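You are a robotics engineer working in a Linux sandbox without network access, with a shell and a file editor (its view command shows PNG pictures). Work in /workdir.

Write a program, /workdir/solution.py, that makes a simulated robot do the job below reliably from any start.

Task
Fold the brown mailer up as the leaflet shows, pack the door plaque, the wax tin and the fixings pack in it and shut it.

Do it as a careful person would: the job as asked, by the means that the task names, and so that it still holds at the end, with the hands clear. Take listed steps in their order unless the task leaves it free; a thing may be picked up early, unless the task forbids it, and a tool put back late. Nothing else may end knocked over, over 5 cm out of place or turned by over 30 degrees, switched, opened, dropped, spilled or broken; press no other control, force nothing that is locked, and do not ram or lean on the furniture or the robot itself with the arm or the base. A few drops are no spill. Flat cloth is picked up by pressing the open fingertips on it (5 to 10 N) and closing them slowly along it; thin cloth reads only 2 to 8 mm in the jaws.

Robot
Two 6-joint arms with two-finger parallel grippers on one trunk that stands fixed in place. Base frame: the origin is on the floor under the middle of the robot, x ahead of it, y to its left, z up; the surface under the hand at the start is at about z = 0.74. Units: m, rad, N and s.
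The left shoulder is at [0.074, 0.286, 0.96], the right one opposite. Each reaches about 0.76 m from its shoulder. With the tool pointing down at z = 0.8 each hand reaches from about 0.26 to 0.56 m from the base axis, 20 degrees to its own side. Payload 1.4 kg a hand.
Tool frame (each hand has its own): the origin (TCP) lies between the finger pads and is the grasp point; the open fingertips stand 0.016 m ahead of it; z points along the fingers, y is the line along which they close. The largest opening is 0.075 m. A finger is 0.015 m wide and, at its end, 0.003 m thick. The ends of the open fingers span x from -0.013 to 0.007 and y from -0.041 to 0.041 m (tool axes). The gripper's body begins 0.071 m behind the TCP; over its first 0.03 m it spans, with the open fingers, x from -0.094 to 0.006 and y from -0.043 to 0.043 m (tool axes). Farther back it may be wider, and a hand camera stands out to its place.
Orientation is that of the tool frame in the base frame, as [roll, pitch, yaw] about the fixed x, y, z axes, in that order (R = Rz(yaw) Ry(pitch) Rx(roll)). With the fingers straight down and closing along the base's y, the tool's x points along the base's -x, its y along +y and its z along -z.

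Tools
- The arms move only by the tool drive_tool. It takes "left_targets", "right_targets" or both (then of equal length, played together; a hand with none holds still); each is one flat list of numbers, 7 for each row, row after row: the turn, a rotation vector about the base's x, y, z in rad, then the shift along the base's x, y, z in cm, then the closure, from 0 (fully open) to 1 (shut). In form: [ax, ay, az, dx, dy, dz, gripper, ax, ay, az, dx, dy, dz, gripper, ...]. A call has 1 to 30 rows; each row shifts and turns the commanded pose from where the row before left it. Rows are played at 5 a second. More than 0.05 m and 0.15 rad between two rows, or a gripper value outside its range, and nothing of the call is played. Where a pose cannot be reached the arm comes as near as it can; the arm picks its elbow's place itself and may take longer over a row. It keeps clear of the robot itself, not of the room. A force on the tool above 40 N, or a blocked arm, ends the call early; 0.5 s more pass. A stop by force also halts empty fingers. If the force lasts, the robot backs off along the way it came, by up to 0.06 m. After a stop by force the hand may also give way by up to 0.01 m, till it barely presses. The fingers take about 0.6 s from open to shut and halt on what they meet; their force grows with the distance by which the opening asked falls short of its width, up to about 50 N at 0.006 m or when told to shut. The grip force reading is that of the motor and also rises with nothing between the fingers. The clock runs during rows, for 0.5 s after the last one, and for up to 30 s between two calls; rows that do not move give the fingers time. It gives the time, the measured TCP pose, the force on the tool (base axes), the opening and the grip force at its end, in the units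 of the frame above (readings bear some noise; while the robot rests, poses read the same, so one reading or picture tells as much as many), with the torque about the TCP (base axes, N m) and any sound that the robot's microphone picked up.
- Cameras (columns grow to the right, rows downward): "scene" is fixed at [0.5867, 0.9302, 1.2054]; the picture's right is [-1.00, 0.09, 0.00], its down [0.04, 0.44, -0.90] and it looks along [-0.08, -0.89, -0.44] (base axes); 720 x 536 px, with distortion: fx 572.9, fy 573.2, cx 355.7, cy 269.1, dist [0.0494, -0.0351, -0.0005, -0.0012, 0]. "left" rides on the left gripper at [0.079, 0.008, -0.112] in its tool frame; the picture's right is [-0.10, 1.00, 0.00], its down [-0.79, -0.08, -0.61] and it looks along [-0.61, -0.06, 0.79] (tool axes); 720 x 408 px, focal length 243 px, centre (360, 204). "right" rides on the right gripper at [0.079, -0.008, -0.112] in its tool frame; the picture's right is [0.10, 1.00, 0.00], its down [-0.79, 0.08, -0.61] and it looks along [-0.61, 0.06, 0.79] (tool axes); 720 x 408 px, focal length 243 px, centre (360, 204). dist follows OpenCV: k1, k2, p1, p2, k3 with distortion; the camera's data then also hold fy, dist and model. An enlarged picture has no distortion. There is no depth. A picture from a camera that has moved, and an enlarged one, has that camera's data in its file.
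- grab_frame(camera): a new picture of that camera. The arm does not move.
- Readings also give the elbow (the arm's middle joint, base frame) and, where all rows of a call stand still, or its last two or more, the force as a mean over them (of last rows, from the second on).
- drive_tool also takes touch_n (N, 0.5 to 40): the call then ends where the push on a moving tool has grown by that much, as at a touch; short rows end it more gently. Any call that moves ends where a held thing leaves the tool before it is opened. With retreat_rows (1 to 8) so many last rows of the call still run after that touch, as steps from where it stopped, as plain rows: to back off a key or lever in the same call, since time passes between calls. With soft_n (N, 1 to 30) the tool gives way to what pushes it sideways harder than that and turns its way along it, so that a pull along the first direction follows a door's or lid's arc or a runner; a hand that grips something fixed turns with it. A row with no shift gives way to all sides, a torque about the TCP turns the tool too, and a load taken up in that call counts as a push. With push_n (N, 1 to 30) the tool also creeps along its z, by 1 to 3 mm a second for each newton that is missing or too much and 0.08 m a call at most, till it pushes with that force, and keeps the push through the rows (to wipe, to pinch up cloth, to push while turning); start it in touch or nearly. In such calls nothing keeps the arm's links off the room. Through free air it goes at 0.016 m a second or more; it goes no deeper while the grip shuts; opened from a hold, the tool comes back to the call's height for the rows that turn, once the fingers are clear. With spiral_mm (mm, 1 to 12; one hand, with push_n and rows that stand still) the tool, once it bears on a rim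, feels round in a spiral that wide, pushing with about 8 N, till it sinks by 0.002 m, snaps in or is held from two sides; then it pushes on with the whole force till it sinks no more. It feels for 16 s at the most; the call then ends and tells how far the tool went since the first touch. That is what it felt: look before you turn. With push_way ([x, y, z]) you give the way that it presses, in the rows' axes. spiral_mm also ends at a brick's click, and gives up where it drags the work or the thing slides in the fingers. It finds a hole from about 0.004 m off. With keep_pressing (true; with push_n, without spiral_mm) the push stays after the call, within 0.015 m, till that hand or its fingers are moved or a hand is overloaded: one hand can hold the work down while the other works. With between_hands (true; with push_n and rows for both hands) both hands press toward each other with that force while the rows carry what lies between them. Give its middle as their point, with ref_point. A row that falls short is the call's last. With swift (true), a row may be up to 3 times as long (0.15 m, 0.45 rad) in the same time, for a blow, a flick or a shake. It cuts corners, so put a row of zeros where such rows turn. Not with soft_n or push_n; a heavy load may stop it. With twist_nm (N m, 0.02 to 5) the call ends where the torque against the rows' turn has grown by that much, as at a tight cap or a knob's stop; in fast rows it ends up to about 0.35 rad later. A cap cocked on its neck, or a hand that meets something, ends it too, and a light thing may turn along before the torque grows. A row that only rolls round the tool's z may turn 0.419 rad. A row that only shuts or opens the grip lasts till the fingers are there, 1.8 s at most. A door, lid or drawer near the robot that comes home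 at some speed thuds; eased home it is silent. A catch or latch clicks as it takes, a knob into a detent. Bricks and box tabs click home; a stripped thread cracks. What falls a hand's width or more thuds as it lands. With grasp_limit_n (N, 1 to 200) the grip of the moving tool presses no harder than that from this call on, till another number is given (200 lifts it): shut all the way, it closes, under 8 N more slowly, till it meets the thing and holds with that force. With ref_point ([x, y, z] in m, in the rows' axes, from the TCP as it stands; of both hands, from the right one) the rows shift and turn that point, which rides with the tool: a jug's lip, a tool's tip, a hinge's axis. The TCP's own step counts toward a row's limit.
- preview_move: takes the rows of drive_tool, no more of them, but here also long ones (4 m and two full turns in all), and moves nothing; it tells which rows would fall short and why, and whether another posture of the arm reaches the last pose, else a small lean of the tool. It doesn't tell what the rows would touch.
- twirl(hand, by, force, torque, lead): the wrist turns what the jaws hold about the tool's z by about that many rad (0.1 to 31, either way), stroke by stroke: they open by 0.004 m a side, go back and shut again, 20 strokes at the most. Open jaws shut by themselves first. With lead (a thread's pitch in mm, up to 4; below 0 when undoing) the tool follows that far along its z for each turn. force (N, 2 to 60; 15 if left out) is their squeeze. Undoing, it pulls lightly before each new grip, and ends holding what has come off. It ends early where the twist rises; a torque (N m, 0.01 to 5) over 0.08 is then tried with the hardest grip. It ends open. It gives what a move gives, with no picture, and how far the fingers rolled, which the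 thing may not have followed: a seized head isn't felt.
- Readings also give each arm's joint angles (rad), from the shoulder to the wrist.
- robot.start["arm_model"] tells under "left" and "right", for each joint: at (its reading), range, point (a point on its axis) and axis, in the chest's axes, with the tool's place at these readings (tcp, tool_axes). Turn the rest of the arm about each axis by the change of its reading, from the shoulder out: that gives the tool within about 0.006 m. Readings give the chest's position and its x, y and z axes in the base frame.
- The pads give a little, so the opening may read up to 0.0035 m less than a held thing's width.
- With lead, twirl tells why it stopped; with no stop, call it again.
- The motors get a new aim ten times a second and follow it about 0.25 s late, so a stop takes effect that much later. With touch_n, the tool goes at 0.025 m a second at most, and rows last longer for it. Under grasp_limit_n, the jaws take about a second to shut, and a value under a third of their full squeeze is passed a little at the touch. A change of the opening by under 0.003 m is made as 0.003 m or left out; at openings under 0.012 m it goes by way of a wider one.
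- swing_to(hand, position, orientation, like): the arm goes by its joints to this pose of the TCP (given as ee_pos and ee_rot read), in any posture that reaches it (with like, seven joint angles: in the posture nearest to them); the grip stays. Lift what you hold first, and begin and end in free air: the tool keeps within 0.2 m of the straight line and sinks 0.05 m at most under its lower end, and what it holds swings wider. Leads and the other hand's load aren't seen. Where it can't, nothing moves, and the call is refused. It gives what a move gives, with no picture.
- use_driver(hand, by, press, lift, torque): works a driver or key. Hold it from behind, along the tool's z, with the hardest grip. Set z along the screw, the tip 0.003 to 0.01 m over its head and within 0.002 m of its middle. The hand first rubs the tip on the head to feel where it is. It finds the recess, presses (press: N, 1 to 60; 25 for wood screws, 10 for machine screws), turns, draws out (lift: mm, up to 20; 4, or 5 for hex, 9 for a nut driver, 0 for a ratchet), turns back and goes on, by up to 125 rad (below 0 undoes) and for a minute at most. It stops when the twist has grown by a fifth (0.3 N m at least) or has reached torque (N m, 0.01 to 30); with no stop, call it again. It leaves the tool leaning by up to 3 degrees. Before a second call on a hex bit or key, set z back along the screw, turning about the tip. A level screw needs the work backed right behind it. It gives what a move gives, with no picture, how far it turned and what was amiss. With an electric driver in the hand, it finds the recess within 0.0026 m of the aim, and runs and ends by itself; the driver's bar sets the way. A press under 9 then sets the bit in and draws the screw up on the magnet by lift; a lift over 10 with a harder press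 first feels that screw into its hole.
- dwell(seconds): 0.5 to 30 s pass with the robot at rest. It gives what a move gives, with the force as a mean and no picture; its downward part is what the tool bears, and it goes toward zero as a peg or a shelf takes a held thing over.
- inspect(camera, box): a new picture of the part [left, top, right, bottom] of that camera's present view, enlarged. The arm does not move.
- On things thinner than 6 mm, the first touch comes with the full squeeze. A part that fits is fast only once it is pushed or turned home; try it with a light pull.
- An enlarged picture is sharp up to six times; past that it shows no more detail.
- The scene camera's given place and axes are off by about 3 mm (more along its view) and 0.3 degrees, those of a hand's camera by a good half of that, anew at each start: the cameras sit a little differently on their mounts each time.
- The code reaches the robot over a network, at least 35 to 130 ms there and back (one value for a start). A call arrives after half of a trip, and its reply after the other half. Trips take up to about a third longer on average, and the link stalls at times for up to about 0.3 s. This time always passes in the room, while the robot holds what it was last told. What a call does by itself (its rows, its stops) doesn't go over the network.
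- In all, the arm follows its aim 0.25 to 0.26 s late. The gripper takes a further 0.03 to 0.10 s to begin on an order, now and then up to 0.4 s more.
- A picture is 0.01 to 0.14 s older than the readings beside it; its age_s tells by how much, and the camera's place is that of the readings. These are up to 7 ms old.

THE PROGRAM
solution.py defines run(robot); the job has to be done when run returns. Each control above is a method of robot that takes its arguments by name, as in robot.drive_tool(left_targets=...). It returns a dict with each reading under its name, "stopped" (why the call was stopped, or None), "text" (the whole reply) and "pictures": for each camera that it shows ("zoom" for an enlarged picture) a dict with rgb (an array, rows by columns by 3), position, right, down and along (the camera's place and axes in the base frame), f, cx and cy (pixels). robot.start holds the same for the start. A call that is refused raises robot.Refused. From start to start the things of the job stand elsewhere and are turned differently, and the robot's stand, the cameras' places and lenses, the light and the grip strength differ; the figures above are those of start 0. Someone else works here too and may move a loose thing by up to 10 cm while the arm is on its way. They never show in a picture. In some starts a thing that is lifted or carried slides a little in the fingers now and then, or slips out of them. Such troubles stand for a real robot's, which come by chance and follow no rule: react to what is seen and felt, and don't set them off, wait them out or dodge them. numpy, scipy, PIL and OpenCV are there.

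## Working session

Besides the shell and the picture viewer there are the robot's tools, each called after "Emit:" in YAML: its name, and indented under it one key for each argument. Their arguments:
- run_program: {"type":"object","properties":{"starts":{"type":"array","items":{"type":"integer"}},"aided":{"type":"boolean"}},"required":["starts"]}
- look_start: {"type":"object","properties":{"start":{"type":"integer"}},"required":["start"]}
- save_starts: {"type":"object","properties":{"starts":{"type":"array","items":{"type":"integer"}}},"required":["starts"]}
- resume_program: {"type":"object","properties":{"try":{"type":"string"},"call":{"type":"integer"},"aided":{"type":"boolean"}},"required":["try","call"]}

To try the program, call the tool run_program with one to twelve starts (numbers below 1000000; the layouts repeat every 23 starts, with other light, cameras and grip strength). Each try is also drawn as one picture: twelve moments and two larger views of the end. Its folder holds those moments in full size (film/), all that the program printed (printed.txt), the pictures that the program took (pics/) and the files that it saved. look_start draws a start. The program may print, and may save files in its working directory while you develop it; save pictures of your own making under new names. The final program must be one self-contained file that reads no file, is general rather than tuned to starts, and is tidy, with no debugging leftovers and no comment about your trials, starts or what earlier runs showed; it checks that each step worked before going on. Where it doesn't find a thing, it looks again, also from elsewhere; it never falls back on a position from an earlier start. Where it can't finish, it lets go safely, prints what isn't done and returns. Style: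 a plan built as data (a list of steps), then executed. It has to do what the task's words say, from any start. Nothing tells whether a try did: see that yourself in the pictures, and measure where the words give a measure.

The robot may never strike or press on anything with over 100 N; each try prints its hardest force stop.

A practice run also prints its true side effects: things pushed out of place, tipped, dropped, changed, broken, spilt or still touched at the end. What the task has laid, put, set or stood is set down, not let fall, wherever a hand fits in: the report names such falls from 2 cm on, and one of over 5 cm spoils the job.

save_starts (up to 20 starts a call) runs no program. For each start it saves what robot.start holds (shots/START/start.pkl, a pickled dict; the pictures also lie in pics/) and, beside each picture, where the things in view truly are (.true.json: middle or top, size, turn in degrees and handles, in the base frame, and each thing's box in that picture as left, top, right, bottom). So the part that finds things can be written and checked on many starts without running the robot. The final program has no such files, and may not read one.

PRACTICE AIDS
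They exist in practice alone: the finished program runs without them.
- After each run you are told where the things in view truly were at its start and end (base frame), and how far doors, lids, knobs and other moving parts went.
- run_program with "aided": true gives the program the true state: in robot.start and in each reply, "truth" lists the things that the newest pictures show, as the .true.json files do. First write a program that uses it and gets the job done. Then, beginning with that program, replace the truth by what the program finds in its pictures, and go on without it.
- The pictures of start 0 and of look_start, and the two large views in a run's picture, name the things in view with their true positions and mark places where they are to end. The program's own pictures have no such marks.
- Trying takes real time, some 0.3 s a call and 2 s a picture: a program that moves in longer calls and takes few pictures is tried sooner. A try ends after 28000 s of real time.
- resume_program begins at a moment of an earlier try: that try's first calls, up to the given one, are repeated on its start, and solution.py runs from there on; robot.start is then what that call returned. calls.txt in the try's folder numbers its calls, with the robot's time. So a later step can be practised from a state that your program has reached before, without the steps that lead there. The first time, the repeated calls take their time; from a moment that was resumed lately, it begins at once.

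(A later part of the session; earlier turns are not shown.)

Emit:
run_program:
  starts: [41,42,43,44,45,47,48,52,57,58,62,63]
  aided: true

```text
start 41: the program ran to its end; ended at 1118 s after 636 calls; force stops 0; side effects: none; picture: runs/086_start41/film.png
truly, at the start (base frame, m): brown mailer middle [0.294, 0.231, 0.741], turned -95.0 degrees; door plaque middle [0.271, -0.122, 0.765], turned -98.0 degrees; brown mailer inside top [0.298, 0.231, 0.743], turned -95.0 degrees; wax tin middle [0.349, -0.138, 0.765], turned -101.0 degrees; fixings pack middle [0.428, -0.153, 0.765], turned -106.0 degrees; order board middle [0.349, -0.138, 0.748], turned -101.0 degrees; brown mailer right inner wall middle [0.274, 0.008, 0.741], turned to 0.0 degrees (shut 90.0, open 0.0); brown mailer right wall top middle [0.277, 0.047, 0.741], turned to 0.0 degrees (shut 90.0, open 0.0); brown mailer right outer wall middle [0.281, 0.087, 0.741], turned to 0.0 degrees (shut 90.0, open 0.0); brown mailer right back ear middle [0.383, 0.087, 0.741], turned to 0.0 degrees (shut 90.0, open 0.0); brown mailer front wall middle [0.192, 0.241, 0.741], turned to 0.0 degrees (shut 90.0, open 0.0); brown mailer back wall middle [0.397, 0.222, 0.741], turned to -0.0 degrees (shut 90.0, open 0.0); brown mailer right front ear middle [0.181, 0.106, 0.741], turned to -0.0 degrees (shut 90.0, open 0.0); brown mailer right lid wing middle [0.487, 0.088, 0.741], turned to 0.0 degrees (shut 90.0, open 0.0); brown mailer left outer wall middle [0.308, 0.376, 0.741], turned to 0.0 degrees (shut 90.0, open 0.0); brown mailer left front ear middle [0.205, 0.375, 0.741], turned to -0.0 degrees (shut 90.0, open 0.0)
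truly, at the end (base frame, m): brown mailer middle [0.379, 0.135, 0.741], turned -95.0 degrees; order board middle [0.349, -0.138, 0.748], turned -101.0 degrees; brown mailer left wall top middle [0.388, 0.24, 0.815], turned to 80.8 degrees (shut 90.0, open 0.0); brown mailer left front ear middle [0.351, 0.243, 0.777], turned to 89.6 degrees (shut 90.0, open 0.0); brown mailer right wall top middle [0.37, 0.03, 0.815], turned to 82.5 degrees (shut 90.0, open 0.0); brown mailer left outer wall middle [0.388, 0.243, 0.778], turned to 89.7 degrees (shut 90.0, open 0.0); brown mailer left inner wall middle [0.388, 0.236, 0.78], turned to 98.6 degrees (shut 90.0, open 0.0); brown mailer right outer wall middle [0.37, 0.027, 0.778], turned to 89.7 degrees (shut 90.0, open 0.0); brown mailer right inner wall middle [0.371, 0.034, 0.779], turned to 96.9 degrees (shut 90.0, open 0.0); blue t-shirt middle [0.56, -0.457, 0.751], its own corners (two of the hem, then the upper outer ends) [[0.515, -0.3, 0.749], [0.607, -0.299, 0.75], [0.66, -0.402, 0.75], [0.459, -0.402, 0.75]], the middle of its top edge [0.56, -0.274, 0.742], 29% lying open; brown mailer lid middle [0.379, 0.135, 0.812], turned to 91.0 degrees (shut 90.0, open 0.0); brown mailer front wall middle [0.312, 0.14, 0.778], turned to 89.3 degrees (shut 90.0, open 0.0); brown mailer tuck flap middle [0.315, 0.14, 0.777], turned to 88.7 degrees (shut 90.0, open 0.0); brown mailer back wall middle [0.445, 0.129, 0.778], turned to 91.0 degrees (shut 90.0, open 0.0)
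truly, parts that move: brown mailer right inner wall turns from 90 (shut) to 0 (open) degrees: 0 at the start, 0 to 103.8 on the way, 96.9 at the end; brown mailer right wall top turns from 90 (shut) to 0 (open) degrees: 0 at the start, 0 to 98.2 on the way, 82.5 at the end; brown mailer right outer wall turns from 90 (shut) to 0 (open) degrees: 0 at the start, 0 to 89.8 on the way, 89.7 at the end; brown mailer right back ear turns from 90 (shut) to 0 (open) degrees: 0 at the start, -33.4 to 146.9 on the way, 89.6 at the end; brown mailer front wall turns from 90 (shut) to 0 (open) degrees: 0 at the start, 0 to 129.3 on the way, 89.3 at the end; brown mailer back wall turns from 90 (shut) to 0 (open) degrees: -0 at the start, -0 to 148.4 on the way, 91 at the end; brown mailer right front ear turns from 90 (shut) to 0 (open) degrees: -0 at the start, -0 to 145.4 on the way, 89.6 at the end; brown mailer right lid wing turns from 90 (shut) to 0 (open) degrees: 0 at the start, 0 to 153.8 on the way, 89.2 at the end
Trouble while trying to pack the fixings pack: stopped in row 5 (right hand): the held thing left the tool; the commanded pose is now the measured one
The mailer is folded, packed and shut.

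start 42: the program ran to its end; ended at 1070 s after 602 calls; force stops 0; side effects: none; picture: runs/086_start42/film.png
truly, at the start (base frame, m): brown mailer middle [0.319, 0.259, 0.741], turned -91.0 degrees; door plaque middle [0.225, -0.096, 0.765], turned -77.0 degrees; brown mailer inside top [0.323, 0.259, 0.743], turned -91.0 degrees; wax tin middle [0.304, -0.082, 0.765], turned -80.0 degrees; fixings pack middle [0.382, -0.067, 0.765], turned -85.0 degrees; order board middle [0.304, -0.082, 0.748], turned -80.0 degrees; brown mailer right inner wall middle [0.314, 0.035, 0.741], turned to 0.0 degrees (shut 90.0, open 0.0); brown mailer back wall middle [0.422, 0.257, 0.741], turned to -0.0 degrees (shut 90.0, open 0.0); brown mailer front wall middle [0.216, 0.261, 0.741], turned to 0.0 degrees (shut 90.0, open 0.0); brown mailer right wall top middle [0.315, 0.074, 0.741], turned to 0.0 degrees (shut 90.0, open 0.0); brown mailer left outer wall middle [0.322, 0.404, 0.741], turned to 0.0 degrees (shut 90.0, open 0.0); brown mailer left back ear middle [0.423, 0.392, 0.741], turned to 0.0 degrees (shut 90.0, open 0.0); brown mailer right outer wall middle [0.316, 0.114, 0.741], turned to 0.0 degrees (shut 90.0, open 0.0); brown mailer left front ear middle [0.22, 0.396, 0.741], turned to -0.0 degrees (shut 90.0, open 0.0); brown mailer left wall top middle [0.323, 0.444, 0.741], turned to 0.0 degrees (shut 90.0, open 0.0); brown mailer right back ear middle [0.418, 0.122, 0.741], turned to 0.0 degrees (shut 90.0, open 0.0)
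truly, at the end (base frame, m): brown mailer middle [0.373, 0.138, 0.741], turned -97.0 degrees; order board middle [0.304, -0.082, 0.748], turned -80.0 degrees; brown mailer left wall top middle [0.385, 0.243, 0.815], turned to 81.1 degrees (shut 90.0, open 0.0); brown mailer right wall top middle [0.361, 0.034, 0.815], turned to 82.5 degrees (shut 90.0, open 0.0); brown mailer left outer wall middle [0.385, 0.246, 0.778], turned to 89.7 degrees (shut 90.0, open 0.0); brown mailer left inner wall middle [0.385, 0.239, 0.78], turned to 98.3 degrees (shut 90.0, open 0.0); brown mailer left lid wing middle [0.385, 0.235, 0.785], turned to 89.2 degrees (shut 90.0, open 0.0); brown mailer right outer wall middle [0.361, 0.031, 0.778], turned to 89.7 degrees (shut 90.0, open 0.0); brown mailer right front ear middle [0.325, 0.038, 0.777], turned to 89.6 degrees (shut 90.0, open 0.0); brown mailer right inner wall middle [0.362, 0.038, 0.779], turned to 96.9 degrees (shut 90.0, open 0.0); blue t-shirt middle [0.56, -0.407, 0.751], its own corners (two of the hem, then the upper outer ends) [[0.515, -0.25, 0.749], [0.607, -0.249, 0.75], [0.66, -0.352, 0.75], [0.459, -0.352, 0.75]], the middle of its top edge [0.56, -0.224, 0.742], 29% lying open; brown mailer lid middle [0.373, 0.138, 0.812], turned to 91.0 degrees (shut 90.0, open 0.0); brown mailer front wall middle [0.307, 0.146, 0.778], turned to 89.3 degrees (shut 90.0, open 0.0); brown mailer tuck flap middle [0.31, 0.146, 0.777], turned to 88.7 degrees (shut 90.0, open 0.0); brown mailer back wall middle [0.439, 0.131, 0.778], turned to 91.0 degrees (shut 90.0, open 0.0)
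truly, parts that move: brown mailer right inner wall turns from 90 (shut) to 0 (open) degrees: 0 at the start, 0 to 108.4 on the way, 96.9 at the end; brown mailer back wall turns from 90 (shut) to 0 (open) degrees: -0 at the start, -0 to 147.2 on the way, 91 at the end; brown mailer front wall turns from 90 (shut) to 0 (open) degrees: 0 at the start, 0 to 127.7 on the way, 89.3 at the end; brown mailer right wall top turns from 90 (shut) to 0 (open) degrees: 0 at the start, 0 to 99.7 on the way, 82.5 at the end; brown mailer left outer wall turns from 90 (shut) to 0 (open) degrees: 0 at the start, 0 to 90.3 on the way, 89.7 at the end; brown mailer left back ear turns from 90 (shut) to 0 (open) degrees: 0 at the start, -27.9 to 140.7 on the way, 89.6 at the end; brown mailer right outer wall turns from 90 (shut) to 0 (open) degrees: 0 at the start, 0 to 90.3 on the way, 89.7 at the end; brown mailer left front ear turns from 90 (shut) to 0 (open) degrees: -0 at the start, -0 to 142.1 on the way, 89.6 at the end
Not done: shut the lid; take the hands clear

start 43: the program ran to its end; ended at 425 s after 245 calls; force stops 0; side effects: none; picture: runs/086_start43/film.png
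truly, at the start (base frame, m): brown mailer middle [0.36, 0.133, 0.741], turned -57.0 degrees; door plaque middle [0.31, -0.181, 0.765], turned -156.0 degrees; brown mailer inside top [0.363, 0.135, 0.743], turned -57.0 degrees; wax tin middle [0.338, -0.256, 0.765], turned -159.0 degrees; fixings pack middle [0.367, -0.33, 0.765], turned -164.0 degrees; brown mailer front wall middle [0.273, 0.077, 0.741], turned to 0.0 degrees (shut 90.0, open 0.0); order board middle [0.338, -0.256, 0.748], turned -159.0 degrees; brown mailer right front ear middle [0.348, -0.036, 0.741], turned to -0.0 degrees (shut 90.0, open 0.0); brown mailer right outer wall middle [0.439, 0.011, 0.741], turned to 0.0 degrees (shut 90.0, open 0.0); brown mailer left front ear middle [0.201, 0.19, 0.741], turned to -0.0 degrees (shut 90.0, open 0.0); brown mailer back wall middle [0.446, 0.189, 0.741], turned to -0.0 degrees (shut 90.0, open 0.0); brown mailer left outer wall middle [0.28, 0.254, 0.741], turned to 0.0 degrees (shut 90.0, open 0.0); brown mailer right wall top middle [0.461, -0.022, 0.741], turned to 0.0 degrees (shut 90.0, open 0.0); brown mailer right back ear middle [0.519, 0.075, 0.741], turned to 0.0 degrees (shut 90.0, open 0.0); brown mailer left wall top middle [0.258, 0.288, 0.741], turned to 0.0 degrees (shut 90.0, open 0.0); brown mailer left back ear middle [0.371, 0.302, 0.741], turned to 0.0 degrees (shut 90.0, open 0.0)
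truly, at the end (base frame, m): brown mailer middle [0.432, 0.238, 0.741], turned -12.0 degrees; door plaque middle [0.31, -0.181, 0.765], turned -156.0 degrees; brown mailer inside top [0.433, 0.242, 0.743], turned -12.0 degrees; wax tin middle [0.338, -0.256, 0.765], turned -159.0 degrees; fixings pack middle [0.367, -0.33, 0.765], turned -164.0 degrees; brown mailer left lid wing middle [0.329, 0.351, 0.878], turned to 0.0 degrees (shut 90.0, open 0.0); brown mailer tuck flap middle [0.454, 0.339, 0.974], turned to 1.3 degrees (shut 90.0, open 0.0); order board middle [0.338, -0.256, 0.748], turned -159.0 degrees; brown mailer lid middle [0.451, 0.325, 0.878], turned to 0.7 degrees (shut 90.0, open 0.0); brown mailer left back ear middle [0.317, 0.343, 0.775], turned to -12.1 degrees (shut 90.0, open 0.0); brown mailer back wall middle [0.448, 0.309, 0.778], turned to 80.5 degrees (shut 90.0, open 0.0); brown mailer left wall top middle [0.252, 0.277, 0.742], turned to -0.0 degrees (shut 90.0, open 0.0); brown mailer left inner wall middle [0.213, 0.285, 0.742], turned to -0.0 degrees (shut 90.0, open 0.0); brown mailer left outer wall middle [0.291, 0.269, 0.742], turned to 0.0 degrees (shut 90.0, open 0.0); brown mailer right lid wing middle [0.573, 0.299, 0.878], turned to 0.0 degrees (shut 90.0, open 0.0); brown mailer left front ear middle [0.281, 0.179, 0.768], turned to 0.0 degrees (shut 90.0, open 0.0)
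truly, parts that move: brown mailer front wall turns from 90 (shut) to 0 (open) degrees: 0 at the start, 0 to 77 on the way, 48.8 at the end; brown mailer right front ear turns from 90 (shut) to 0 (open) degrees: -0 at the start, -0 to -0 on the way, 0 at the end; brown mailer right outer wall turns from 90 (shut) to 0 (open) degrees: 0 at the start, 0 to 1.4 on the way, -0 at the end; brown mailer left front ear turns from 90 (shut) to 0 (open) degrees: -0 at the start, -0 to 0.1 on the way, 0 at the end; brown mailer back wall turns from 90 (shut) to 0 (open) degrees: -0 at the start, -0 to 146.4 on the way, 80.5 at the end; brown mailer left outer wall turns from 90 (shut) to 0 (open) degrees: 0 at the start, 0 to 0.5 on the way, 0 at the end; brown mailer right wall top turns from 90 (shut) to 0 (open) degrees: 0 at the start, 0 to 0 on the way, 0 at the end; brown mailer right back ear turns from 90 (shut) to 0 (open) degrees: 0 at the start, -27.1 to 0.1 on the way, -12.1 at the end
Not done: fold the front wall up; turn the mailer; fold the left back ear in; fold the left front ear in; fold the right back ear in; fold the right front ear in; make room on the right; raise the right side wall; bring the mailer to the middle; raise the left side wall; draw the back wall upright; roll the left inner wall down; roll the right inner wall down; pack the door plaque; pack the wax tin; pack the fixings pack; set the box straight; fold the left wing; fold the right wing; fold the tuck; turn the box; shut the lid; take the hands clear

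start 44: the program ran to its end; ended at 1093 s after 591 calls; force stops 0; side effects: none; picture: runs/086_start44/film.png
truly, at the start (base frame, m): brown mailer middle [0.457, 0.159, 0.742], turned -57.0 degrees; door plaque middle [0.418, -0.179, 0.765], turned -77.0 degrees; brown mailer inside top [0.461, 0.161, 0.743], turned -57.0 degrees; wax tin middle [0.497, -0.165, 0.765], turned -80.0 degrees; fixings pack middle [0.575, -0.151, 0.765], turned -85.0 degrees; brown mailer front wall middle [0.371, 0.103, 0.741], turned to 0.0 degrees (shut 90.0, open 0.0); brown mailer left front ear middle [0.298, 0.216, 0.741], turned to 0.0 degrees (shut 90.0, open 0.0); order board middle [0.497, -0.165, 0.749], turned -80.0 degrees; brown mailer right front ear middle [0.446, -0.01, 0.741], turned to -0.0 degrees (shut 90.0, open 0.0); brown mailer left outer wall middle [0.378, 0.28, 0.742], turned to -0.0 degrees (shut 90.0, open 0.0); brown mailer left wall top middle [0.356, 0.314, 0.742], turned to -0.0 degrees (shut 90.0, open 0.0); brown mailer right outer wall middle [0.537, 0.037, 0.742], turned to 0.0 degrees (shut 90.0, open 0.0); brown mailer left inner wall middle [0.335, 0.347, 0.742], turned to -0.0 degrees (shut 90.0, open 0.0); brown mailer back wall middle [0.544, 0.215, 0.742], turned to -0.0 degrees (shut 90.0, open 0.0); brown mailer right wall top middle [0.558, 0.004, 0.742], turned to -0.0 degrees (shut 90.0, open 0.0); brown mailer left back ear middle [0.469, 0.328, 0.742], turned to 0.0 degrees (shut 90.0, open 0.0)
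truly, at the end (base frame, m): brown mailer middle [0.378, 0.135, 0.741], turned -97.0 degrees; order board middle [0.496, -0.164, 0.748], turned -79.0 degrees; brown mailer left wall top middle [0.39, 0.239, 0.815], turned to 80.9 degrees (shut 90.0, open 0.0); brown mailer right wall top middle [0.366, 0.03, 0.815], turned to 83.8 degrees (shut 90.0, open 0.0); brown mailer left front ear middle [0.353, 0.243, 0.777], turned to 89.6 degrees (shut 90.0, open 0.0); brown mailer left outer wall middle [0.39, 0.243, 0.778], turned to 89.7 degrees (shut 90.0, open 0.0); brown mailer left inner wall middle [0.39, 0.236, 0.78], turned to 98.5 degrees (shut 90.0, open 0.0); brown mailer left lid wing middle [0.39, 0.231, 0.785], turned to 89.2 degrees (shut 90.0, open 0.0); brown mailer right outer wall middle [0.365, 0.027, 0.778], turned to 89.7 degrees (shut 90.0, open 0.0); brown mailer right inner wall middle [0.366, 0.034, 0.779], turned to 95.6 degrees (shut 90.0, open 0.0); brown mailer right lid wing middle [0.367, 0.038, 0.785], turned to 89.2 degrees (shut 90.0, open 0.0); brown mailer lid middle [0.378, 0.135, 0.812], turned to 91.0 degrees (shut 90.0, open 0.0); brown mailer front wall middle [0.311, 0.142, 0.778], turned to 89.3 degrees (shut 90.0, open 0.0); brown mailer tuck flap middle [0.314, 0.142, 0.777], turned to 88.7 degrees (shut 90.0, open 0.0); brown mailer back wall middle [0.443, 0.127, 0.778], turned to 91.0 degrees (shut 90.0, open 0.0)
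truly, parts that move: brown mailer front wall turns from 90 (shut) to 0 (open) degrees: 0 at the start, 0 to 131 on the way, 89.3 at the end; brown mailer left front ear turns from 90 (shut) to 0 (open) degrees: 0 at the start, 0 to 137.8 on the way, 89.6 at the end; brown mailer right front ear turns from 90 (shut) to 0 (open) degrees: -0 at the start, -0 to 147.3 on the way, 89.6 at the end; brown mailer left outer wall turns from 90 (shut) to 0 (open) degrees: -0 at the start, -0.3 to 90.3 on the way, 89.7 at the end; brown mailer left wall top turns from 90 (shut) to 0 (open) degrees: -0 at the start, -0.1 to 97.6 on the way, 80.9 at the end; brown mailer right outer wall turns from 90 (shut) to 0 (open) degrees: 0 at the start, 0 to 90.3 on the way, 89.7 at the end; brown mailer left inner wall turns from 90 (shut) to 0 (open) degrees: -0 at the start, -0 to 111.6 on the way, 98.5 at the end; brown mailer back wall turns from 90 (shut) to 0 (open) degrees: -0 at the start, -0 to 148.1 on the way, 91 at the end
The mailer is folded, packed and shut.

start 45: the program ran to its end; ended at 1061 s after 576 calls; force stops 0; side effects: none; picture: runs/086_start45/film.png
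truly, at the start (base frame, m): brown mailer middle [0.361, 0.311, 0.741], turned -63.0 degrees; door plaque middle [0.384, -0.22, 0.765], turned 19.0 degrees; brown mailer inside top [0.365, 0.313, 0.743], turned -63.0 degrees; wax tin middle [0.361, -0.144, 0.765], turned 16.0 degrees; fixings pack middle [0.339, -0.067, 0.765], turned 11.0 degrees; order board middle [0.361, -0.144, 0.748], turned 16.0 degrees; brown mailer front wall middle [0.27, 0.265, 0.741], turned to 0.0 degrees (shut 90.0, open 0.0); brown mailer right front ear middle [0.331, 0.145, 0.741], turned to -0.0 degrees (shut 90.0, open 0.0); brown mailer right outer wall middle [0.426, 0.181, 0.741], turned to 0.0 degrees (shut 90.0, open 0.0); brown mailer left front ear middle [0.21, 0.386, 0.741], turned to -0.0 degrees (shut 90.0, open 0.0); brown mailer right wall top middle [0.444, 0.146, 0.741], turned to 0.0 degrees (shut 90.0, open 0.0); brown mailer back wall middle [0.454, 0.357, 0.741], turned to -0.0 degrees (shut 90.0, open 0.0); brown mailer left outer wall middle [0.297, 0.441, 0.741], turned to 0.0 degrees (shut 90.0, open 0.0); brown mailer right inner wall middle [0.462, 0.111, 0.741], turned to 0.0 degrees (shut 90.0, open 0.0); brown mailer right back ear middle [0.513, 0.236, 0.741], turned to 0.0 degrees (shut 90.0, open 0.0); brown mailer left wall top middle [0.279, 0.476, 0.741], turned to 0.0 degrees (shut 90.0, open 0.0)
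truly, at the end (base frame, m): brown mailer middle [0.375, 0.134, 0.741], turned -96.0 degrees; order board middle [0.361, -0.144, 0.748], turned 16.0 degrees; brown mailer left wall top middle [0.386, 0.238, 0.815], turned to 81.7 degrees (shut 90.0, open 0.0); brown mailer right wall top middle [0.363, 0.029, 0.815], turned to 83.7 degrees (shut 90.0, open 0.0); brown mailer left front ear middle [0.35, 0.242, 0.777], turned to 89.6 degrees (shut 90.0, open 0.0); brown mailer left outer wall middle [0.387, 0.241, 0.778], turned to 89.7 degrees (shut 90.0, open 0.0); brown mailer left inner wall middle [0.386, 0.234, 0.779], turned to 97.6 degrees (shut 90.0, open 0.0); brown mailer right outer wall middle [0.362, 0.026, 0.778], turned to 89.7 degrees (shut 90.0, open 0.0); brown mailer right inner wall middle [0.363, 0.033, 0.779], turned to 95.7 degrees (shut 90.0, open 0.0); brown mailer right lid wing middle [0.364, 0.037, 0.785], turned to 89.2 degrees (shut 90.0, open 0.0); brown mailer lid middle [0.375, 0.134, 0.812], turned to 91.0 degrees (shut 90.0, open 0.0); brown mailer front wall middle [0.308, 0.141, 0.778], turned to 89.3 degrees (shut 90.0, open 0.0); brown mailer tuck flap middle [0.311, 0.141, 0.777], turned to 88.7 degrees (shut 90.0, open 0.0); blue t-shirt middle [0.61, -0.407, 0.751], its own corners (two of the hem, then the upper outer ends) [[0.564, -0.25, 0.749], [0.656, -0.25, 0.75], [0.71, -0.352, 0.75], [0.509, -0.352, 0.75]], the middle of its top edge [0.61, -0.224, 0.742], 29% lying open; brown mailer back wall middle [0.44, 0.126, 0.778], turned to 91.0 degrees (shut 90.0, open 0.0)
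truly, parts that move: brown mailer front wall turns from 90 (shut) to 0 (open) degrees: 0 at the start, 0 to 129 on the way, 89.3 at the end; brown mailer right front ear turns from 90 (shut) to 0 (open) degrees: -0 at the start, -0 to 146.2 on the way, 89.6 at the end; brown mailer right outer wall turns from 90 (shut) to 0 (open) degrees: 0 at the start, 0 to 90 on the way, 89.7 at the end; brown mailer left front ear turns from 90 (shut) to 0 (open) degrees: -0 at the start, -0 to 138.2 on the way, 89.6 at the end; brown mailer right wall top turns from 90 (shut) to 0 (open) degrees: 0 at the start, 0 to 98.6 on the way, 83.7 at the end; brown mailer back wall turns from 90 (shut) to 0 (open) degrees: -0 at the start, -0 to 149.6 on the way, 91 at the end; brown mailer left outer wall turns from 90 (shut) to 0 (open) degrees: 0 at the start, 0 to 90.3 on the way, 89.7 at the end; brown mailer right inner wall turns from 90 (shut) to 0 (open) degrees: 0 at the start, 0 to 109.6 on the way, 95.7 at the end
The mailer is folded, packed and shut.

start 47: the program ran to its end; ended at 1112 s after 627 calls; force stops 0; side effects: none; picture: runs/086_start47/film.png
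truly, at the start (base frame, m): brown mailer middle [0.398, 0.272, 0.741], turned -88.0 degrees; door plaque middle [0.287, -0.135, 0.765], turned -76.0 degrees; brown mailer inside top [0.402, 0.272, 0.743], turned -88.0 degrees; wax tin middle [0.366, -0.12, 0.765], turned -79.0 degrees; fixings pack middle [0.444, -0.105, 0.765], turned -84.0 degrees; brown mailer front wall middle [0.295, 0.267, 0.741], turned to 0.0 degrees (shut 90.0, open 0.0); brown mailer right front ear middle [0.301, 0.132, 0.741], turned to -0.0 degrees (shut 90.0, open 0.0); brown mailer right outer wall middle [0.403, 0.127, 0.741], turned to 0.0 degrees (shut 90.0, open 0.0); brown mailer right wall top middle [0.405, 0.087, 0.741], turned to 0.0 degrees (shut 90.0, open 0.0); brown mailer back wall middle [0.501, 0.276, 0.741], turned to -0.0 degrees (shut 90.0, open 0.0); brown mailer left front ear middle [0.291, 0.402, 0.741], turned to -0.0 degrees (shut 90.0, open 0.0); brown mailer right inner wall middle [0.407, 0.048, 0.741], turned to 0.0 degrees (shut 90.0, open 0.0); brown mailer right back ear middle [0.505, 0.141, 0.741], turned to 0.0 degrees (shut 90.0, open 0.0); brown mailer left outer wall middle [0.392, 0.416, 0.741], turned to 0.0 degrees (shut 90.0, open 0.0); brown mailer left wall top middle [0.39, 0.456, 0.741], turned to 0.0 degrees (shut 90.0, open 0.0); brown mailer left back ear middle [0.494, 0.411, 0.741], turned to 0.0 degrees (shut 90.0, open 0.0)
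truly, at the end (base frame, m): brown mailer middle [0.39, 0.134, 0.741], turned -96.0 degrees; order board middle [0.366, -0.12, 0.748], turned -79.0 degrees; brown mailer left wall top middle [0.402, 0.239, 0.815], turned to 81.3 degrees (shut 90.0, open 0.0); brown mailer right wall top middle [0.379, 0.03, 0.815], turned to 81.4 degrees (shut 90.0, open 0.0); brown mailer left front ear middle [0.365, 0.243, 0.777], turned to 89.6 degrees (shut 90.0, open 0.0); brown mailer left outer wall middle [0.402, 0.242, 0.778], turned to 89.7 degrees (shut 90.0, open 0.0); brown mailer left inner wall middle [0.401, 0.235, 0.78], turned to 98.0 degrees (shut 90.0, open 0.0); brown mailer right outer wall middle [0.378, 0.027, 0.778], turned to 89.7 degrees (shut 90.0, open 0.0); brown mailer right front ear middle [0.342, 0.034, 0.777], turned to 89.6 degrees (shut 90.0, open 0.0); brown mailer right inner wall middle [0.379, 0.034, 0.78], turned to 98.0 degrees (shut 90.0, open 0.0); brown mailer lid middle [0.39, 0.134, 0.812], turned to 91.0 degrees (shut 90.0, open 0.0); brown mailer front wall middle [0.324, 0.142, 0.778], turned to 89.3 degrees (shut 90.0, open 0.0); blue t-shirt middle [0.61, -0.407, 0.751], its own corners (two of the hem, then the upper outer ends) [[0.565, -0.249, 0.749], [0.657, -0.249, 0.75], [0.71, -0.352, 0.75], [0.509, -0.352, 0.75]], the middle of its top edge [0.61, -0.224, 0.742], 29% lying open; brown mailer tuck flap middle [0.327, 0.141, 0.777], turned to 88.7 degrees (shut 90.0, open 0.0); brown mailer back wall middle [0.456, 0.127, 0.778], turned to 91.0 degrees (shut 90.0, open 0.0)
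truly, parts that move: brown mailer front wall turns from 90 (shut) to 0 (open) degrees: 0 at the start, 0 to 133.7 on the way, 89.3 at the end; brown mailer right front ear turns from 90 (shut) to 0 (open) degrees: -0 at the start, -0 to 145.2 on the way, 89.6 at the end; brown mailer right outer wall turns from 90 (shut) to 0 (open) degrees: 0 at the start, 0 to 90.1 on the way, 89.7 at the end; brown mailer right wall top turns from 90 (shut) to 0 (open) degrees: 0 at the start, 0 to 98.4 on the way, 81.4 at the end; brown mailer back wall turns from 90 (shut) to 0 (open) degrees: -0 at the start, -0 to 147.6 on the way, 91 at the end; brown mailer left front ear turns from 90 (shut) to 0 (open) degrees: -0 at the start, -0 to 140.9 on the way, 89.6 at the end; brown mailer right inner wall turns from 90 (shut) to 0 (open) degrees: 0 at the start, 0 to 107.6 on the way, 98 at the end; brown mailer right back ear turns from 90 (shut) to 0 (open) degrees: 0 at the start, -29.6 to 146.3 on the way, 89.6 at the end
Trouble while trying to pack the fixings pack: stopped in row 5 (right hand): the held thing left the tool; the commanded pose is now the measured one
The mailer is folded, packed and shut.

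start 48: the program ran to its end; ended at 945 s after 506 calls; force stops 0; side effects: none; picture: runs/086_start48/film.png
truly, at the start (base frame, m): brown mailer middle [0.346, 0.243, 0.741], turned -84.0 degrees; door plaque middle [0.288, -0.084, 0.765], turned -102.0 degrees; brown mailer inside top [0.35, 0.243, 0.743], turned -84.0 degrees; wax tin middle [0.365, -0.105, 0.765], turned -105.0 degrees; fixings pack middle [0.442, -0.126, 0.765], turned -110.0 degrees; order board middle [0.365, -0.105, 0.748], turned -105.0 degrees; brown mailer right inner wall middle [0.37, 0.02, 0.741], turned to 0.0 degrees (shut 90.0, open 0.0); brown mailer right front ear middle [0.259, 0.097, 0.741], turned to -0.0 degrees (shut 90.0, open 0.0); brown mailer front wall middle [0.244, 0.232, 0.741], turned to 0.0 degrees (shut 90.0, open 0.0); brown mailer right wall top middle [0.366, 0.059, 0.741], turned to 0.0 degrees (shut 90.0, open 0.0); brown mailer right outer wall middle [0.361, 0.099, 0.741], turned to 0.0 degrees (shut 90.0, open 0.0); brown mailer right back ear middle [0.462, 0.119, 0.741], turned to 0.0 degrees (shut 90.0, open 0.0); brown mailer back wall middle [0.448, 0.254, 0.741], turned to -0.0 degrees (shut 90.0, open 0.0); brown mailer left front ear middle [0.23, 0.366, 0.741], turned to -0.0 degrees (shut 90.0, open 0.0); brown mailer left outer wall middle [0.33, 0.387, 0.741], turned to 0.0 degrees (shut 90.0, open 0.0); brown mailer left wall top middle [0.326, 0.427, 0.741], turned to 0.0 degrees (shut 90.0, open 0.0)
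truly, at the end (base frame, m): brown mailer middle [0.265, 0.293, 0.808], turned -110.0 degrees; door plaque middle [0.288, -0.084, 0.765], turned -102.0 degrees; brown mailer inside top [0.267, 0.293, 0.804], turned -110.0 degrees; wax tin middle [0.365, -0.105, 0.765], turned -105.0 degrees; fixings pack middle [0.442, -0.126, 0.765], turned -110.0 degrees; brown mailer left front ear middle [0.333, 0.38, 0.847], turned to 89.6 degrees (shut 90.0, open 0.0); brown mailer left outer wall middle [0.337, 0.383, 0.81], turned to 89.6 degrees (shut 90.0, open 0.0); brown mailer left inner wall middle [0.335, 0.376, 0.81], turned to 92.0 degrees (shut 90.0, open 0.0); brown mailer left wall top middle [0.37, 0.367, 0.812], turned to 87.5 degrees (shut 90.0, open 0.0); brown mailer front wall middle [0.296, 0.282, 0.877], turned to 88.4 degrees (shut 90.0, open 0.0); brown mailer left back ear middle [0.337, 0.379, 0.773], turned to 89.6 degrees (shut 90.0, open 0.0); order board middle [0.365, -0.105, 0.748], turned -105.0 degrees; brown mailer left lid wing middle [0.442, 0.361, 0.743], turned to 0.2 degrees (shut 90.0, open 0.0); brown mailer back wall middle [0.303, 0.279, 0.743], turned to 88.8 degrees (shut 90.0, open 0.0); brown mailer right front ear middle [0.26, 0.18, 0.847], turned to 84.4 degrees (shut 90.0, open 0.0); brown mailer lid middle [0.398, 0.244, 0.743], turned to -2.9 degrees (shut 90.0, open 0.0)
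truly, parts that move: brown mailer right inner wall turns from 90 (shut) to 0 (open) degrees: 0 at the start, 0 to 7 on the way, 0.6 at the end; brown mailer right front ear turns from 90 (shut) to 0 (open) degrees: -0 at the start, -0 to 144.5 on the way, 84.4 at the end; brown mailer front wall turns from 90 (shut) to 0 (open) degrees: 0 at the start, 0 to 133.1 on the way, 88.4 at the end; brown mailer right wall top turns from 90 (shut) to 0 (open) degrees: 0 at the start, 0 to 7.7 on the way, 0.4 at the end; brown mailer right outer wall turns from 90 (shut) to 0 (open) degrees: 0 at the start, 0 to 84.7 on the way, 40.2 at the end; brown mailer right back ear turns from 90 (shut) to 0 (open) degrees: 0 at the start, -43.5 to 147.3 on the way, 86 at the end; brown mailer back wall turns from 90 (shut) to 0 (open) degrees: -0 at the start, -0 to 150.9 on the way, 88.8 at the end; brown mailer left front ear turns from 90 (shut) to 0 (open) degrees: -0 at the start, -0 to 137.8 on the way, 89.6 at the end
Trouble while trying to roll the left inner wall down: the left tabs do not click
Trouble while trying to roll the left inner wall down: the mailer is not as expected
Not done: roll the left inner wall down; roll the right inner wall down; pack the door plaque; pack the wax tin; pack the fixings pack; set the box straight; fold the left wing; fold the right wing; fold the tuck; turn the box; shut the lid; take the hands clear

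start 52: the program ran to its end; ended at 1181 s after 632 calls; force stops 0; side effects: none; picture: runs/086_start52/film.png
truly, at the start (base frame, m): brown mailer middle [0.349, 0.086, 0.741], turned -67.0 degrees; door plaque middle [0.39, -0.305, 0.765], turned 88.0 degrees; brown mailer inside top [0.352, 0.087, 0.743], turned -67.0 degrees; wax tin middle [0.31, -0.299, 0.765], turned 85.0 degrees; fixings pack middle [0.23, -0.292, 0.765], turned 80.0 degrees; order board middle [0.31, -0.299, 0.748], turned 85.0 degrees; brown mailer front wall middle [0.254, 0.045, 0.741], turned to 0.0 degrees (shut 90.0, open 0.0); brown mailer right front ear middle [0.308, -0.078, 0.741], turned to -0.0 degrees (shut 90.0, open 0.0); brown mailer left front ear middle [0.202, 0.17, 0.741], turned to -0.0 degrees (shut 90.0, open 0.0); brown mailer right outer wall middle [0.406, -0.048, 0.741], turned to 0.0 degrees (shut 90.0, open 0.0); brown mailer left outer wall middle [0.292, 0.219, 0.741], turned to 0.0 degrees (shut 90.0, open 0.0); brown mailer back wall middle [0.444, 0.126, 0.741], turned to -0.0 degrees (shut 90.0, open 0.0); brown mailer right inner wall middle [0.437, -0.12, 0.741], turned to 0.0 degrees (shut 90.0, open 0.0); brown mailer right wall top middle [0.421, -0.084, 0.741], turned to 0.0 degrees (shut 90.0, open 0.0); brown mailer left wall top middle [0.276, 0.256, 0.741], turned to 0.0 degrees (shut 90.0, open 0.0); brown mailer right back ear middle [0.495, 0.001, 0.741], turned to 0.0 degrees (shut 90.0, open 0.0)
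truly, at the end (base frame, m): brown mailer middle [0.373, 0.146, 0.741], turned -97.0 degrees; order board middle [0.31, -0.299, 0.748], turned 85.0 degrees; brown mailer left wall top middle [0.386, 0.251, 0.815], turned to 80.8 degrees (shut 90.0, open 0.0); brown mailer left front ear middle [0.349, 0.255, 0.777], turned to 89.6 degrees (shut 90.0, open 0.0); brown mailer right wall top middle [0.36, 0.042, 0.815], turned to 83.5 degrees (shut 90.0, open 0.0); brown mailer left outer wall middle [0.386, 0.254, 0.778], turned to 89.7 degrees (shut 90.0, open 0.0); brown mailer left inner wall middle [0.385, 0.247, 0.78], turned to 98.6 degrees (shut 90.0, open 0.0); brown mailer right outer wall middle [0.36, 0.038, 0.778], turned to 89.7 degrees (shut 90.0, open 0.0); brown mailer right inner wall middle [0.361, 0.045, 0.779], turned to 95.9 degrees (shut 90.0, open 0.0); brown mailer right lid wing middle [0.362, 0.049, 0.785], turned to 89.2 degrees (shut 90.0, open 0.0); brown mailer lid middle [0.373, 0.146, 0.812], turned to 91.0 degrees (shut 90.0, open 0.0); brown mailer front wall middle [0.307, 0.154, 0.778], turned to 89.3 degrees (shut 90.0, open 0.0); brown mailer tuck flap middle [0.31, 0.154, 0.777], turned to 88.7 degrees (shut 90.0, open 0.0); brown mailer back wall middle [0.438, 0.138, 0.778], turned to 91.0 degrees (shut 90.0, open 0.0)
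truly, parts that move: brown mailer front wall turns from 90 (shut) to 0 (open) degrees: 0 at the start, 0 to 130.9 on the way, 89.3 at the end; brown mailer right front ear turns from 90 (shut) to 0 (open) degrees: -0 at the start, -0 to 145.3 on the way, 89.6 at the end; brown mailer left front ear turns from 90 (shut) to 0 (open) degrees: -0 at the start, -0 to 140.2 on the way, 89.6 at the end; brown mailer right outer wall turns from 90 (shut) to 0 (open) degrees: 0 at the start, 0 to 90 on the way, 89.7 at the end; brown mailer left outer wall turns from 90 (shut) to 0 (open) degrees: 0 at the start, 0 to 90.3 on the way, 89.7 at the end; brown mailer back wall turns from 90 (shut) to 0 (open) degrees: -0 at the start, -0 to 147.3 on the way, 91 at the end; brown mailer right inner wall turns from 90 (shut) to 0 (open) degrees: 0 at the start, 0 to 106.4 on the way, 95.9 at the end; brown mailer right wall top turns from 90 (shut) to 0 (open) degrees: 0 at the start, 0 to 98.8 on the way, 83.5 at the end
Trouble while trying to pack the fixings pack: stopped in row 1 (left hand): the held thing left the tool; the commanded pose is now the measured one
The mailer is folded, packed and shut.

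start 57: the program ran to its end; ended at 1082 s after 606 calls; force stops 0; side effects: none; picture: runs/086_start57/film.png
truly, at the start (base frame, m): brown mailer middle [0.35, 0.274, 0.741], turned -77.0 degrees; door plaque middle [0.385, -0.171, 0.765], turned -82.0 degrees; brown mailer inside top [0.353, 0.275, 0.743], turned -77.0 degrees; wax tin middle [0.465, -0.164, 0.765], turned -85.0 degrees; fixings pack middle [0.545, -0.157, 0.765], turned -90.0 degrees; brown mailer right front ear middle [0.282, 0.119, 0.741], turned to -0.0 degrees (shut 90.0, open 0.0); brown mailer right outer wall middle [0.383, 0.133, 0.741], turned to 0.0 degrees (shut 90.0, open 0.0); brown mailer front wall middle [0.25, 0.25, 0.741], turned to 0.0 degrees (shut 90.0, open 0.0); brown mailer right wall top middle [0.393, 0.094, 0.741], turned to 0.0 degrees (shut 90.0, open 0.0); brown mailer right inner wall middle [0.402, 0.056, 0.741], turned to 0.0 degrees (shut 90.0, open 0.0); brown mailer right back ear middle [0.48, 0.167, 0.741], turned to 0.0 degrees (shut 90.0, open 0.0); brown mailer back wall middle [0.45, 0.298, 0.741], turned to -0.0 degrees (shut 90.0, open 0.0); brown mailer left front ear middle [0.219, 0.382, 0.741], turned to -0.0 degrees (shut 90.0, open 0.0); brown mailer left outer wall middle [0.316, 0.415, 0.741], turned to 0.0 degrees (shut 90.0, open 0.0); brown mailer right lid wing middle [0.578, 0.201, 0.741], turned to 0.0 degrees (shut 90.0, open 0.0); brown mailer left back ear middle [0.417, 0.429, 0.741], turned to 0.0 degrees (shut 90.0, open 0.0)
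truly, at the end (base frame, m): brown mailer middle [0.385, 0.144, 0.741], turned -96.0 degrees; order board middle [0.465, -0.164, 0.748], turned -85.0 degrees; brown mailer left wall top middle [0.397, 0.249, 0.815], turned to 80.8 degrees (shut 90.0, open 0.0); brown mailer left front ear middle [0.36, 0.253, 0.777], turned to 89.6 degrees (shut 90.0, open 0.0); brown mailer right wall top middle [0.373, 0.04, 0.815], turned to 82.1 degrees (shut 90.0, open 0.0); brown mailer left outer wall middle [0.397, 0.252, 0.778], turned to 89.7 degrees (shut 90.0, open 0.0); brown mailer left inner wall middle [0.396, 0.245, 0.78], turned to 98.5 degrees (shut 90.0, open 0.0); brown mailer right outer wall middle [0.373, 0.036, 0.778], turned to 89.7 degrees (shut 90.0, open 0.0); brown mailer right inner wall middle [0.374, 0.043, 0.779], turned to 97.2 degrees (shut 90.0, open 0.0); brown mailer lid middle [0.385, 0.144, 0.812], turned to 91.0 degrees (shut 90.0, open 0.0); brown mailer front wall middle [0.319, 0.152, 0.778], turned to 89.3 degrees (shut 90.0, open 0.0); brown mailer tuck flap middle [0.322, 0.151, 0.777], turned to 88.7 degrees (shut 90.0, open 0.0); blue t-shirt middle [0.61, -0.457, 0.751], its own corners (two of the hem, then the upper outer ends) [[0.564, -0.3, 0.749], [0.656, -0.3, 0.75], [0.71, -0.402, 0.75], [0.509, -0.402, 0.75]], the middle of its top edge [0.61, -0.274, 0.742], 29% lying open; brown mailer back wall middle [0.45, 0.137, 0.778], turned to 91.0 degrees (shut 90.0, open 0.0)
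truly, parts that move: brown mailer right front ear turns from 90 (shut) to 0 (open) degrees: -0 at the start, -0 to 145.7 on the way, 89.6 at the end; brown mailer right outer wall turns from 90 (shut) to 0 (open) degrees: 0 at the start, 0 to 89.9 on the way, 89.7 at the end; brown mailer front wall turns from 90 (shut) to 0 (open) degrees: 0 at the start, 0 to 128 on the way, 89.3 at the end; brown mailer right wall top turns from 90 (shut) to 0 (open) degrees: 0 at the start, 0 to 98.2 on the way, 82.1 at the end; brown mailer right inner wall turns from 90 (shut) to 0 (open) degrees: 0 at the start, 0 to 107.8 on the way, 97.2 at the end; brown mailer right back ear turns from 90 (shut) to 0 (open) degrees: 0 at the start, -28.2 to 142.4 on the way, 89.6 at the end; brown mailer back wall turns from 90 (shut) to 0 (open) degrees: -0 at the start, -0 to 147.3 on the way, 91 at the end; brown mailer left front ear turns from 90 (shut) to 0 (open) degrees: -0 at the start, -0 to 141.8 on the way, 89.6 at the end
The mailer is folded, packed and shut.

start 58: the program ran to its end; ended at 1175 s after 659 calls; force stops 0; side effects: none; picture: runs/086_start58/film.png
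truly, at the start (base frame, m): brown mailer middle [0.416, 0.247, 0.741], turned -119.0 degrees; door plaque middle [0.379, -0.202, 0.765], turned -11.0 degrees; brown mailer inside top [0.419, 0.245, 0.743], turned -119.0 degrees; wax tin middle [0.398, -0.124, 0.765], turned -14.0 degrees; fixings pack middle [0.417, -0.046, 0.765], turned -19.0 degrees; brown mailer front wall middle [0.326, 0.297, 0.741], turned to 0.0 degrees (shut 90.0, open 0.0); brown mailer right front ear middle [0.261, 0.178, 0.741], turned to -0.0 degrees (shut 90.0, open 0.0); brown mailer right outer wall middle [0.346, 0.12, 0.741], turned to 0.0 degrees (shut 90.0, open 0.0); brown mailer right wall top middle [0.326, 0.085, 0.741], turned to 0.0 degrees (shut 90.0, open 0.0); brown mailer right inner wall middle [0.307, 0.051, 0.741], turned to 0.0 degrees (shut 90.0, open 0.0); brown mailer back wall middle [0.506, 0.198, 0.741], turned to -0.0 degrees (shut 90.0, open 0.0); brown mailer right back ear middle [0.439, 0.08, 0.741], turned to 0.0 degrees (shut 90.0, open 0.0); brown mailer left front ear middle [0.392, 0.415, 0.741], turned to -0.0 degrees (shut 90.0, open 0.0); brown mailer left outer wall middle [0.486, 0.374, 0.741], turned to 0.0 degrees (shut 90.0, open 0.0); brown mailer left wall top middle [0.505, 0.409, 0.741], turned to 0.0 degrees (shut 90.0, open 0.0); brown mailer left back ear middle [0.57, 0.317, 0.741], turned to 0.0 degrees (shut 90.0, open 0.0)
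truly, at the end (base frame, m): brown mailer middle [0.38, 0.139, 0.741], turned -96.0 degrees; order board middle [0.398, -0.124, 0.748], turned -14.0 degrees; brown mailer left wall top middle [0.392, 0.244, 0.815], turned to 84.8 degrees (shut 90.0, open 0.0); brown mailer left front ear middle [0.355, 0.248, 0.777], turned to 89.6 degrees (shut 90.0, open 0.0); brown mailer right wall top middle [0.369, 0.035, 0.815], turned to 82.6 degrees (shut 90.0, open 0.0); brown mailer left outer wall middle [0.392, 0.247, 0.778], turned to 89.7 degrees (shut 90.0, open 0.0); brown mailer left lid wing middle [0.391, 0.236, 0.785], turned to 89.2 degrees (shut 90.0, open 0.0); brown mailer left inner wall middle [0.391, 0.24, 0.779], turned to 94.6 degrees (shut 90.0, open 0.0); brown mailer right outer wall middle [0.368, 0.031, 0.778], turned to 89.7 degrees (shut 90.0, open 0.0); brown mailer right inner wall middle [0.369, 0.038, 0.779], turned to 96.8 degrees (shut 90.0, open 0.0); brown mailer right lid wing middle [0.37, 0.042, 0.785], turned to 89.2 degrees (shut 90.0, open 0.0); brown mailer lid middle [0.38, 0.139, 0.812], turned to 91.0 degrees (shut 90.0, open 0.0); brown mailer front wall middle [0.314, 0.147, 0.778], turned to 89.3 degrees (shut 90.0, open 0.0); brown mailer tuck flap middle [0.317, 0.146, 0.777], turned to 88.7 degrees (shut 90.0, open 0.0); brown mailer back wall middle [0.446, 0.132, 0.778], turned to 91.0 degrees (shut 90.0, open 0.0); blue t-shirt middle [0.66, -0.407, 0.751], its own corners (two of the hem, then the upper outer ends) [[0.615, -0.249, 0.749], [0.707, -0.249, 0.75], [0.76, -0.352, 0.75], [0.559, -0.352, 0.75]], the middle of its top edge [0.66, -0.224, 0.742], 29% lying open
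truly, parts that move: brown mailer front wall turns from 90 (shut) to 0 (open) degrees: 0 at the start, 0 to 132.2 on the way, 89.3 at the end; brown mailer right front ear turns from 90 (shut) to 0 (open) degrees: -0 at the start, -0 to 144 on the way, 89.6 at the end; brown mailer right outer wall turns from 90 (shut) to 0 (open) degrees: 0 at the start, 0 to 89.9 on the way, 89.7 at the end; brown mailer right wall top turns from 90 (shut) to 0 (open) degrees: 0 at the start, 0 to 98.9 on the way, 82.6 at the end; brown mailer right inner wall turns from 90 (shut) to 0 (open) degrees: 0 at the start, 0 to 105.1 on the way, 96.8 at the end; brown mailer back wall turns from 90 (shut) to 0 (open) degrees: -0 at the start, -0 to 151.5 on the way, 91 at the end; brown mailer right back ear turns from 90 (shut) to 0 (open) degrees: 0 at the start, -45.4 to 146.8 on the way, 89.6 at the end; brown mailer left front ear turns from 90 (shut) to 0 (open) degrees: -0 at the start, -0 to 140.9 on the way, 89.6 at the end
Trouble while trying to fold the left back ear in: the left hand finds no free way
The mailer is folded, packed and shut.

start 62: the program ran to its end; ended at 1145 s after 605 calls; force stops 0; side effects: none; picture: runs/086_start62/film.png
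truly, at the start (base frame, m): brown mailer middle [0.436, 0.195, 0.741], turned -57.0 degrees; door plaque middle [0.299, -0.197, 0.765], turned -20.0 degrees; brown mailer inside top [0.44, 0.197, 0.743], turned -57.0 degrees; wax tin middle [0.33, -0.123, 0.765], turned -23.0 degrees; fixings pack middle [0.361, -0.049, 0.765], turned -28.0 degrees; order board middle [0.33, -0.123, 0.748], turned -23.0 degrees; brown mailer right front ear middle [0.425, 0.026, 0.741], turned to -0.0 degrees (shut 90.0, open 0.0); brown mailer left front ear middle [0.277, 0.252, 0.741], turned to -0.0 degrees (shut 90.0, open 0.0); brown mailer front wall middle [0.35, 0.139, 0.741], turned to 0.0 degrees (shut 90.0, open 0.0); brown mailer right outer wall middle [0.516, 0.074, 0.741], turned to 0.0 degrees (shut 90.0, open 0.0); brown mailer right wall top middle [0.538, 0.04, 0.741], turned to 0.0 degrees (shut 90.0, open 0.0); brown mailer left outer wall middle [0.357, 0.316, 0.741], turned to 0.0 degrees (shut 90.0, open 0.0); brown mailer right inner wall middle [0.559, 0.008, 0.741], turned to 0.0 degrees (shut 90.0, open 0.0); brown mailer left wall top middle [0.335, 0.35, 0.741], turned to 0.0 degrees (shut 90.0, open 0.0); brown mailer left inner wall middle [0.313, 0.382, 0.741], turned to 0.0 degrees (shut 90.0, open 0.0); brown mailer left back ear middle [0.447, 0.364, 0.741], turned to 0.0 degrees (shut 90.0, open 0.0)
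truly, at the end (base frame, m): brown mailer middle [0.378, 0.148, 0.741], turned -95.0 degrees; order board middle [0.33, -0.123, 0.748], turned -23.0 degrees; brown mailer left wall top middle [0.388, 0.253, 0.815], turned to 81.4 degrees (shut 90.0, open 0.0); brown mailer right wall top middle [0.368, 0.043, 0.815], turned to 82.7 degrees (shut 90.0, open 0.0); brown mailer left outer wall middle [0.388, 0.256, 0.778], turned to 89.7 degrees (shut 90.0, open 0.0); brown mailer left inner wall middle [0.387, 0.249, 0.78], turned to 98.0 degrees (shut 90.0, open 0.0); brown mailer left lid wing middle [0.388, 0.244, 0.785], turned to 90.9 degrees (shut 90.0, open 0.0); brown mailer right outer wall middle [0.368, 0.04, 0.778], turned to 89.7 degrees (shut 90.0, open 0.0); brown mailer right front ear middle [0.331, 0.047, 0.777], turned to 89.6 degrees (shut 90.0, open 0.0); brown mailer right inner wall middle [0.368, 0.047, 0.779], turned to 96.7 degrees (shut 90.0, open 0.0); brown mailer lid middle [0.378, 0.148, 0.812], turned to 91.0 degrees (shut 90.0, open 0.0); brown mailer front wall middle [0.311, 0.154, 0.778], turned to 89.3 degrees (shut 90.0, open 0.0); brown mailer tuck flap middle [0.314, 0.154, 0.777], turned to 88.7 degrees (shut 90.0, open 0.0); blue t-shirt middle [0.61, -0.407, 0.751], its own corners (two of the hem, then the upper outer ends) [[0.564, -0.25, 0.749], [0.656, -0.25, 0.75], [0.71, -0.352, 0.75], [0.509, -0.352, 0.75]], the middle of its top edge [0.61, -0.224, 0.742], 29% lying open; brown mailer back wall middle [0.443, 0.142, 0.778], turned to 91.0 degrees (shut 90.0, open 0.0)
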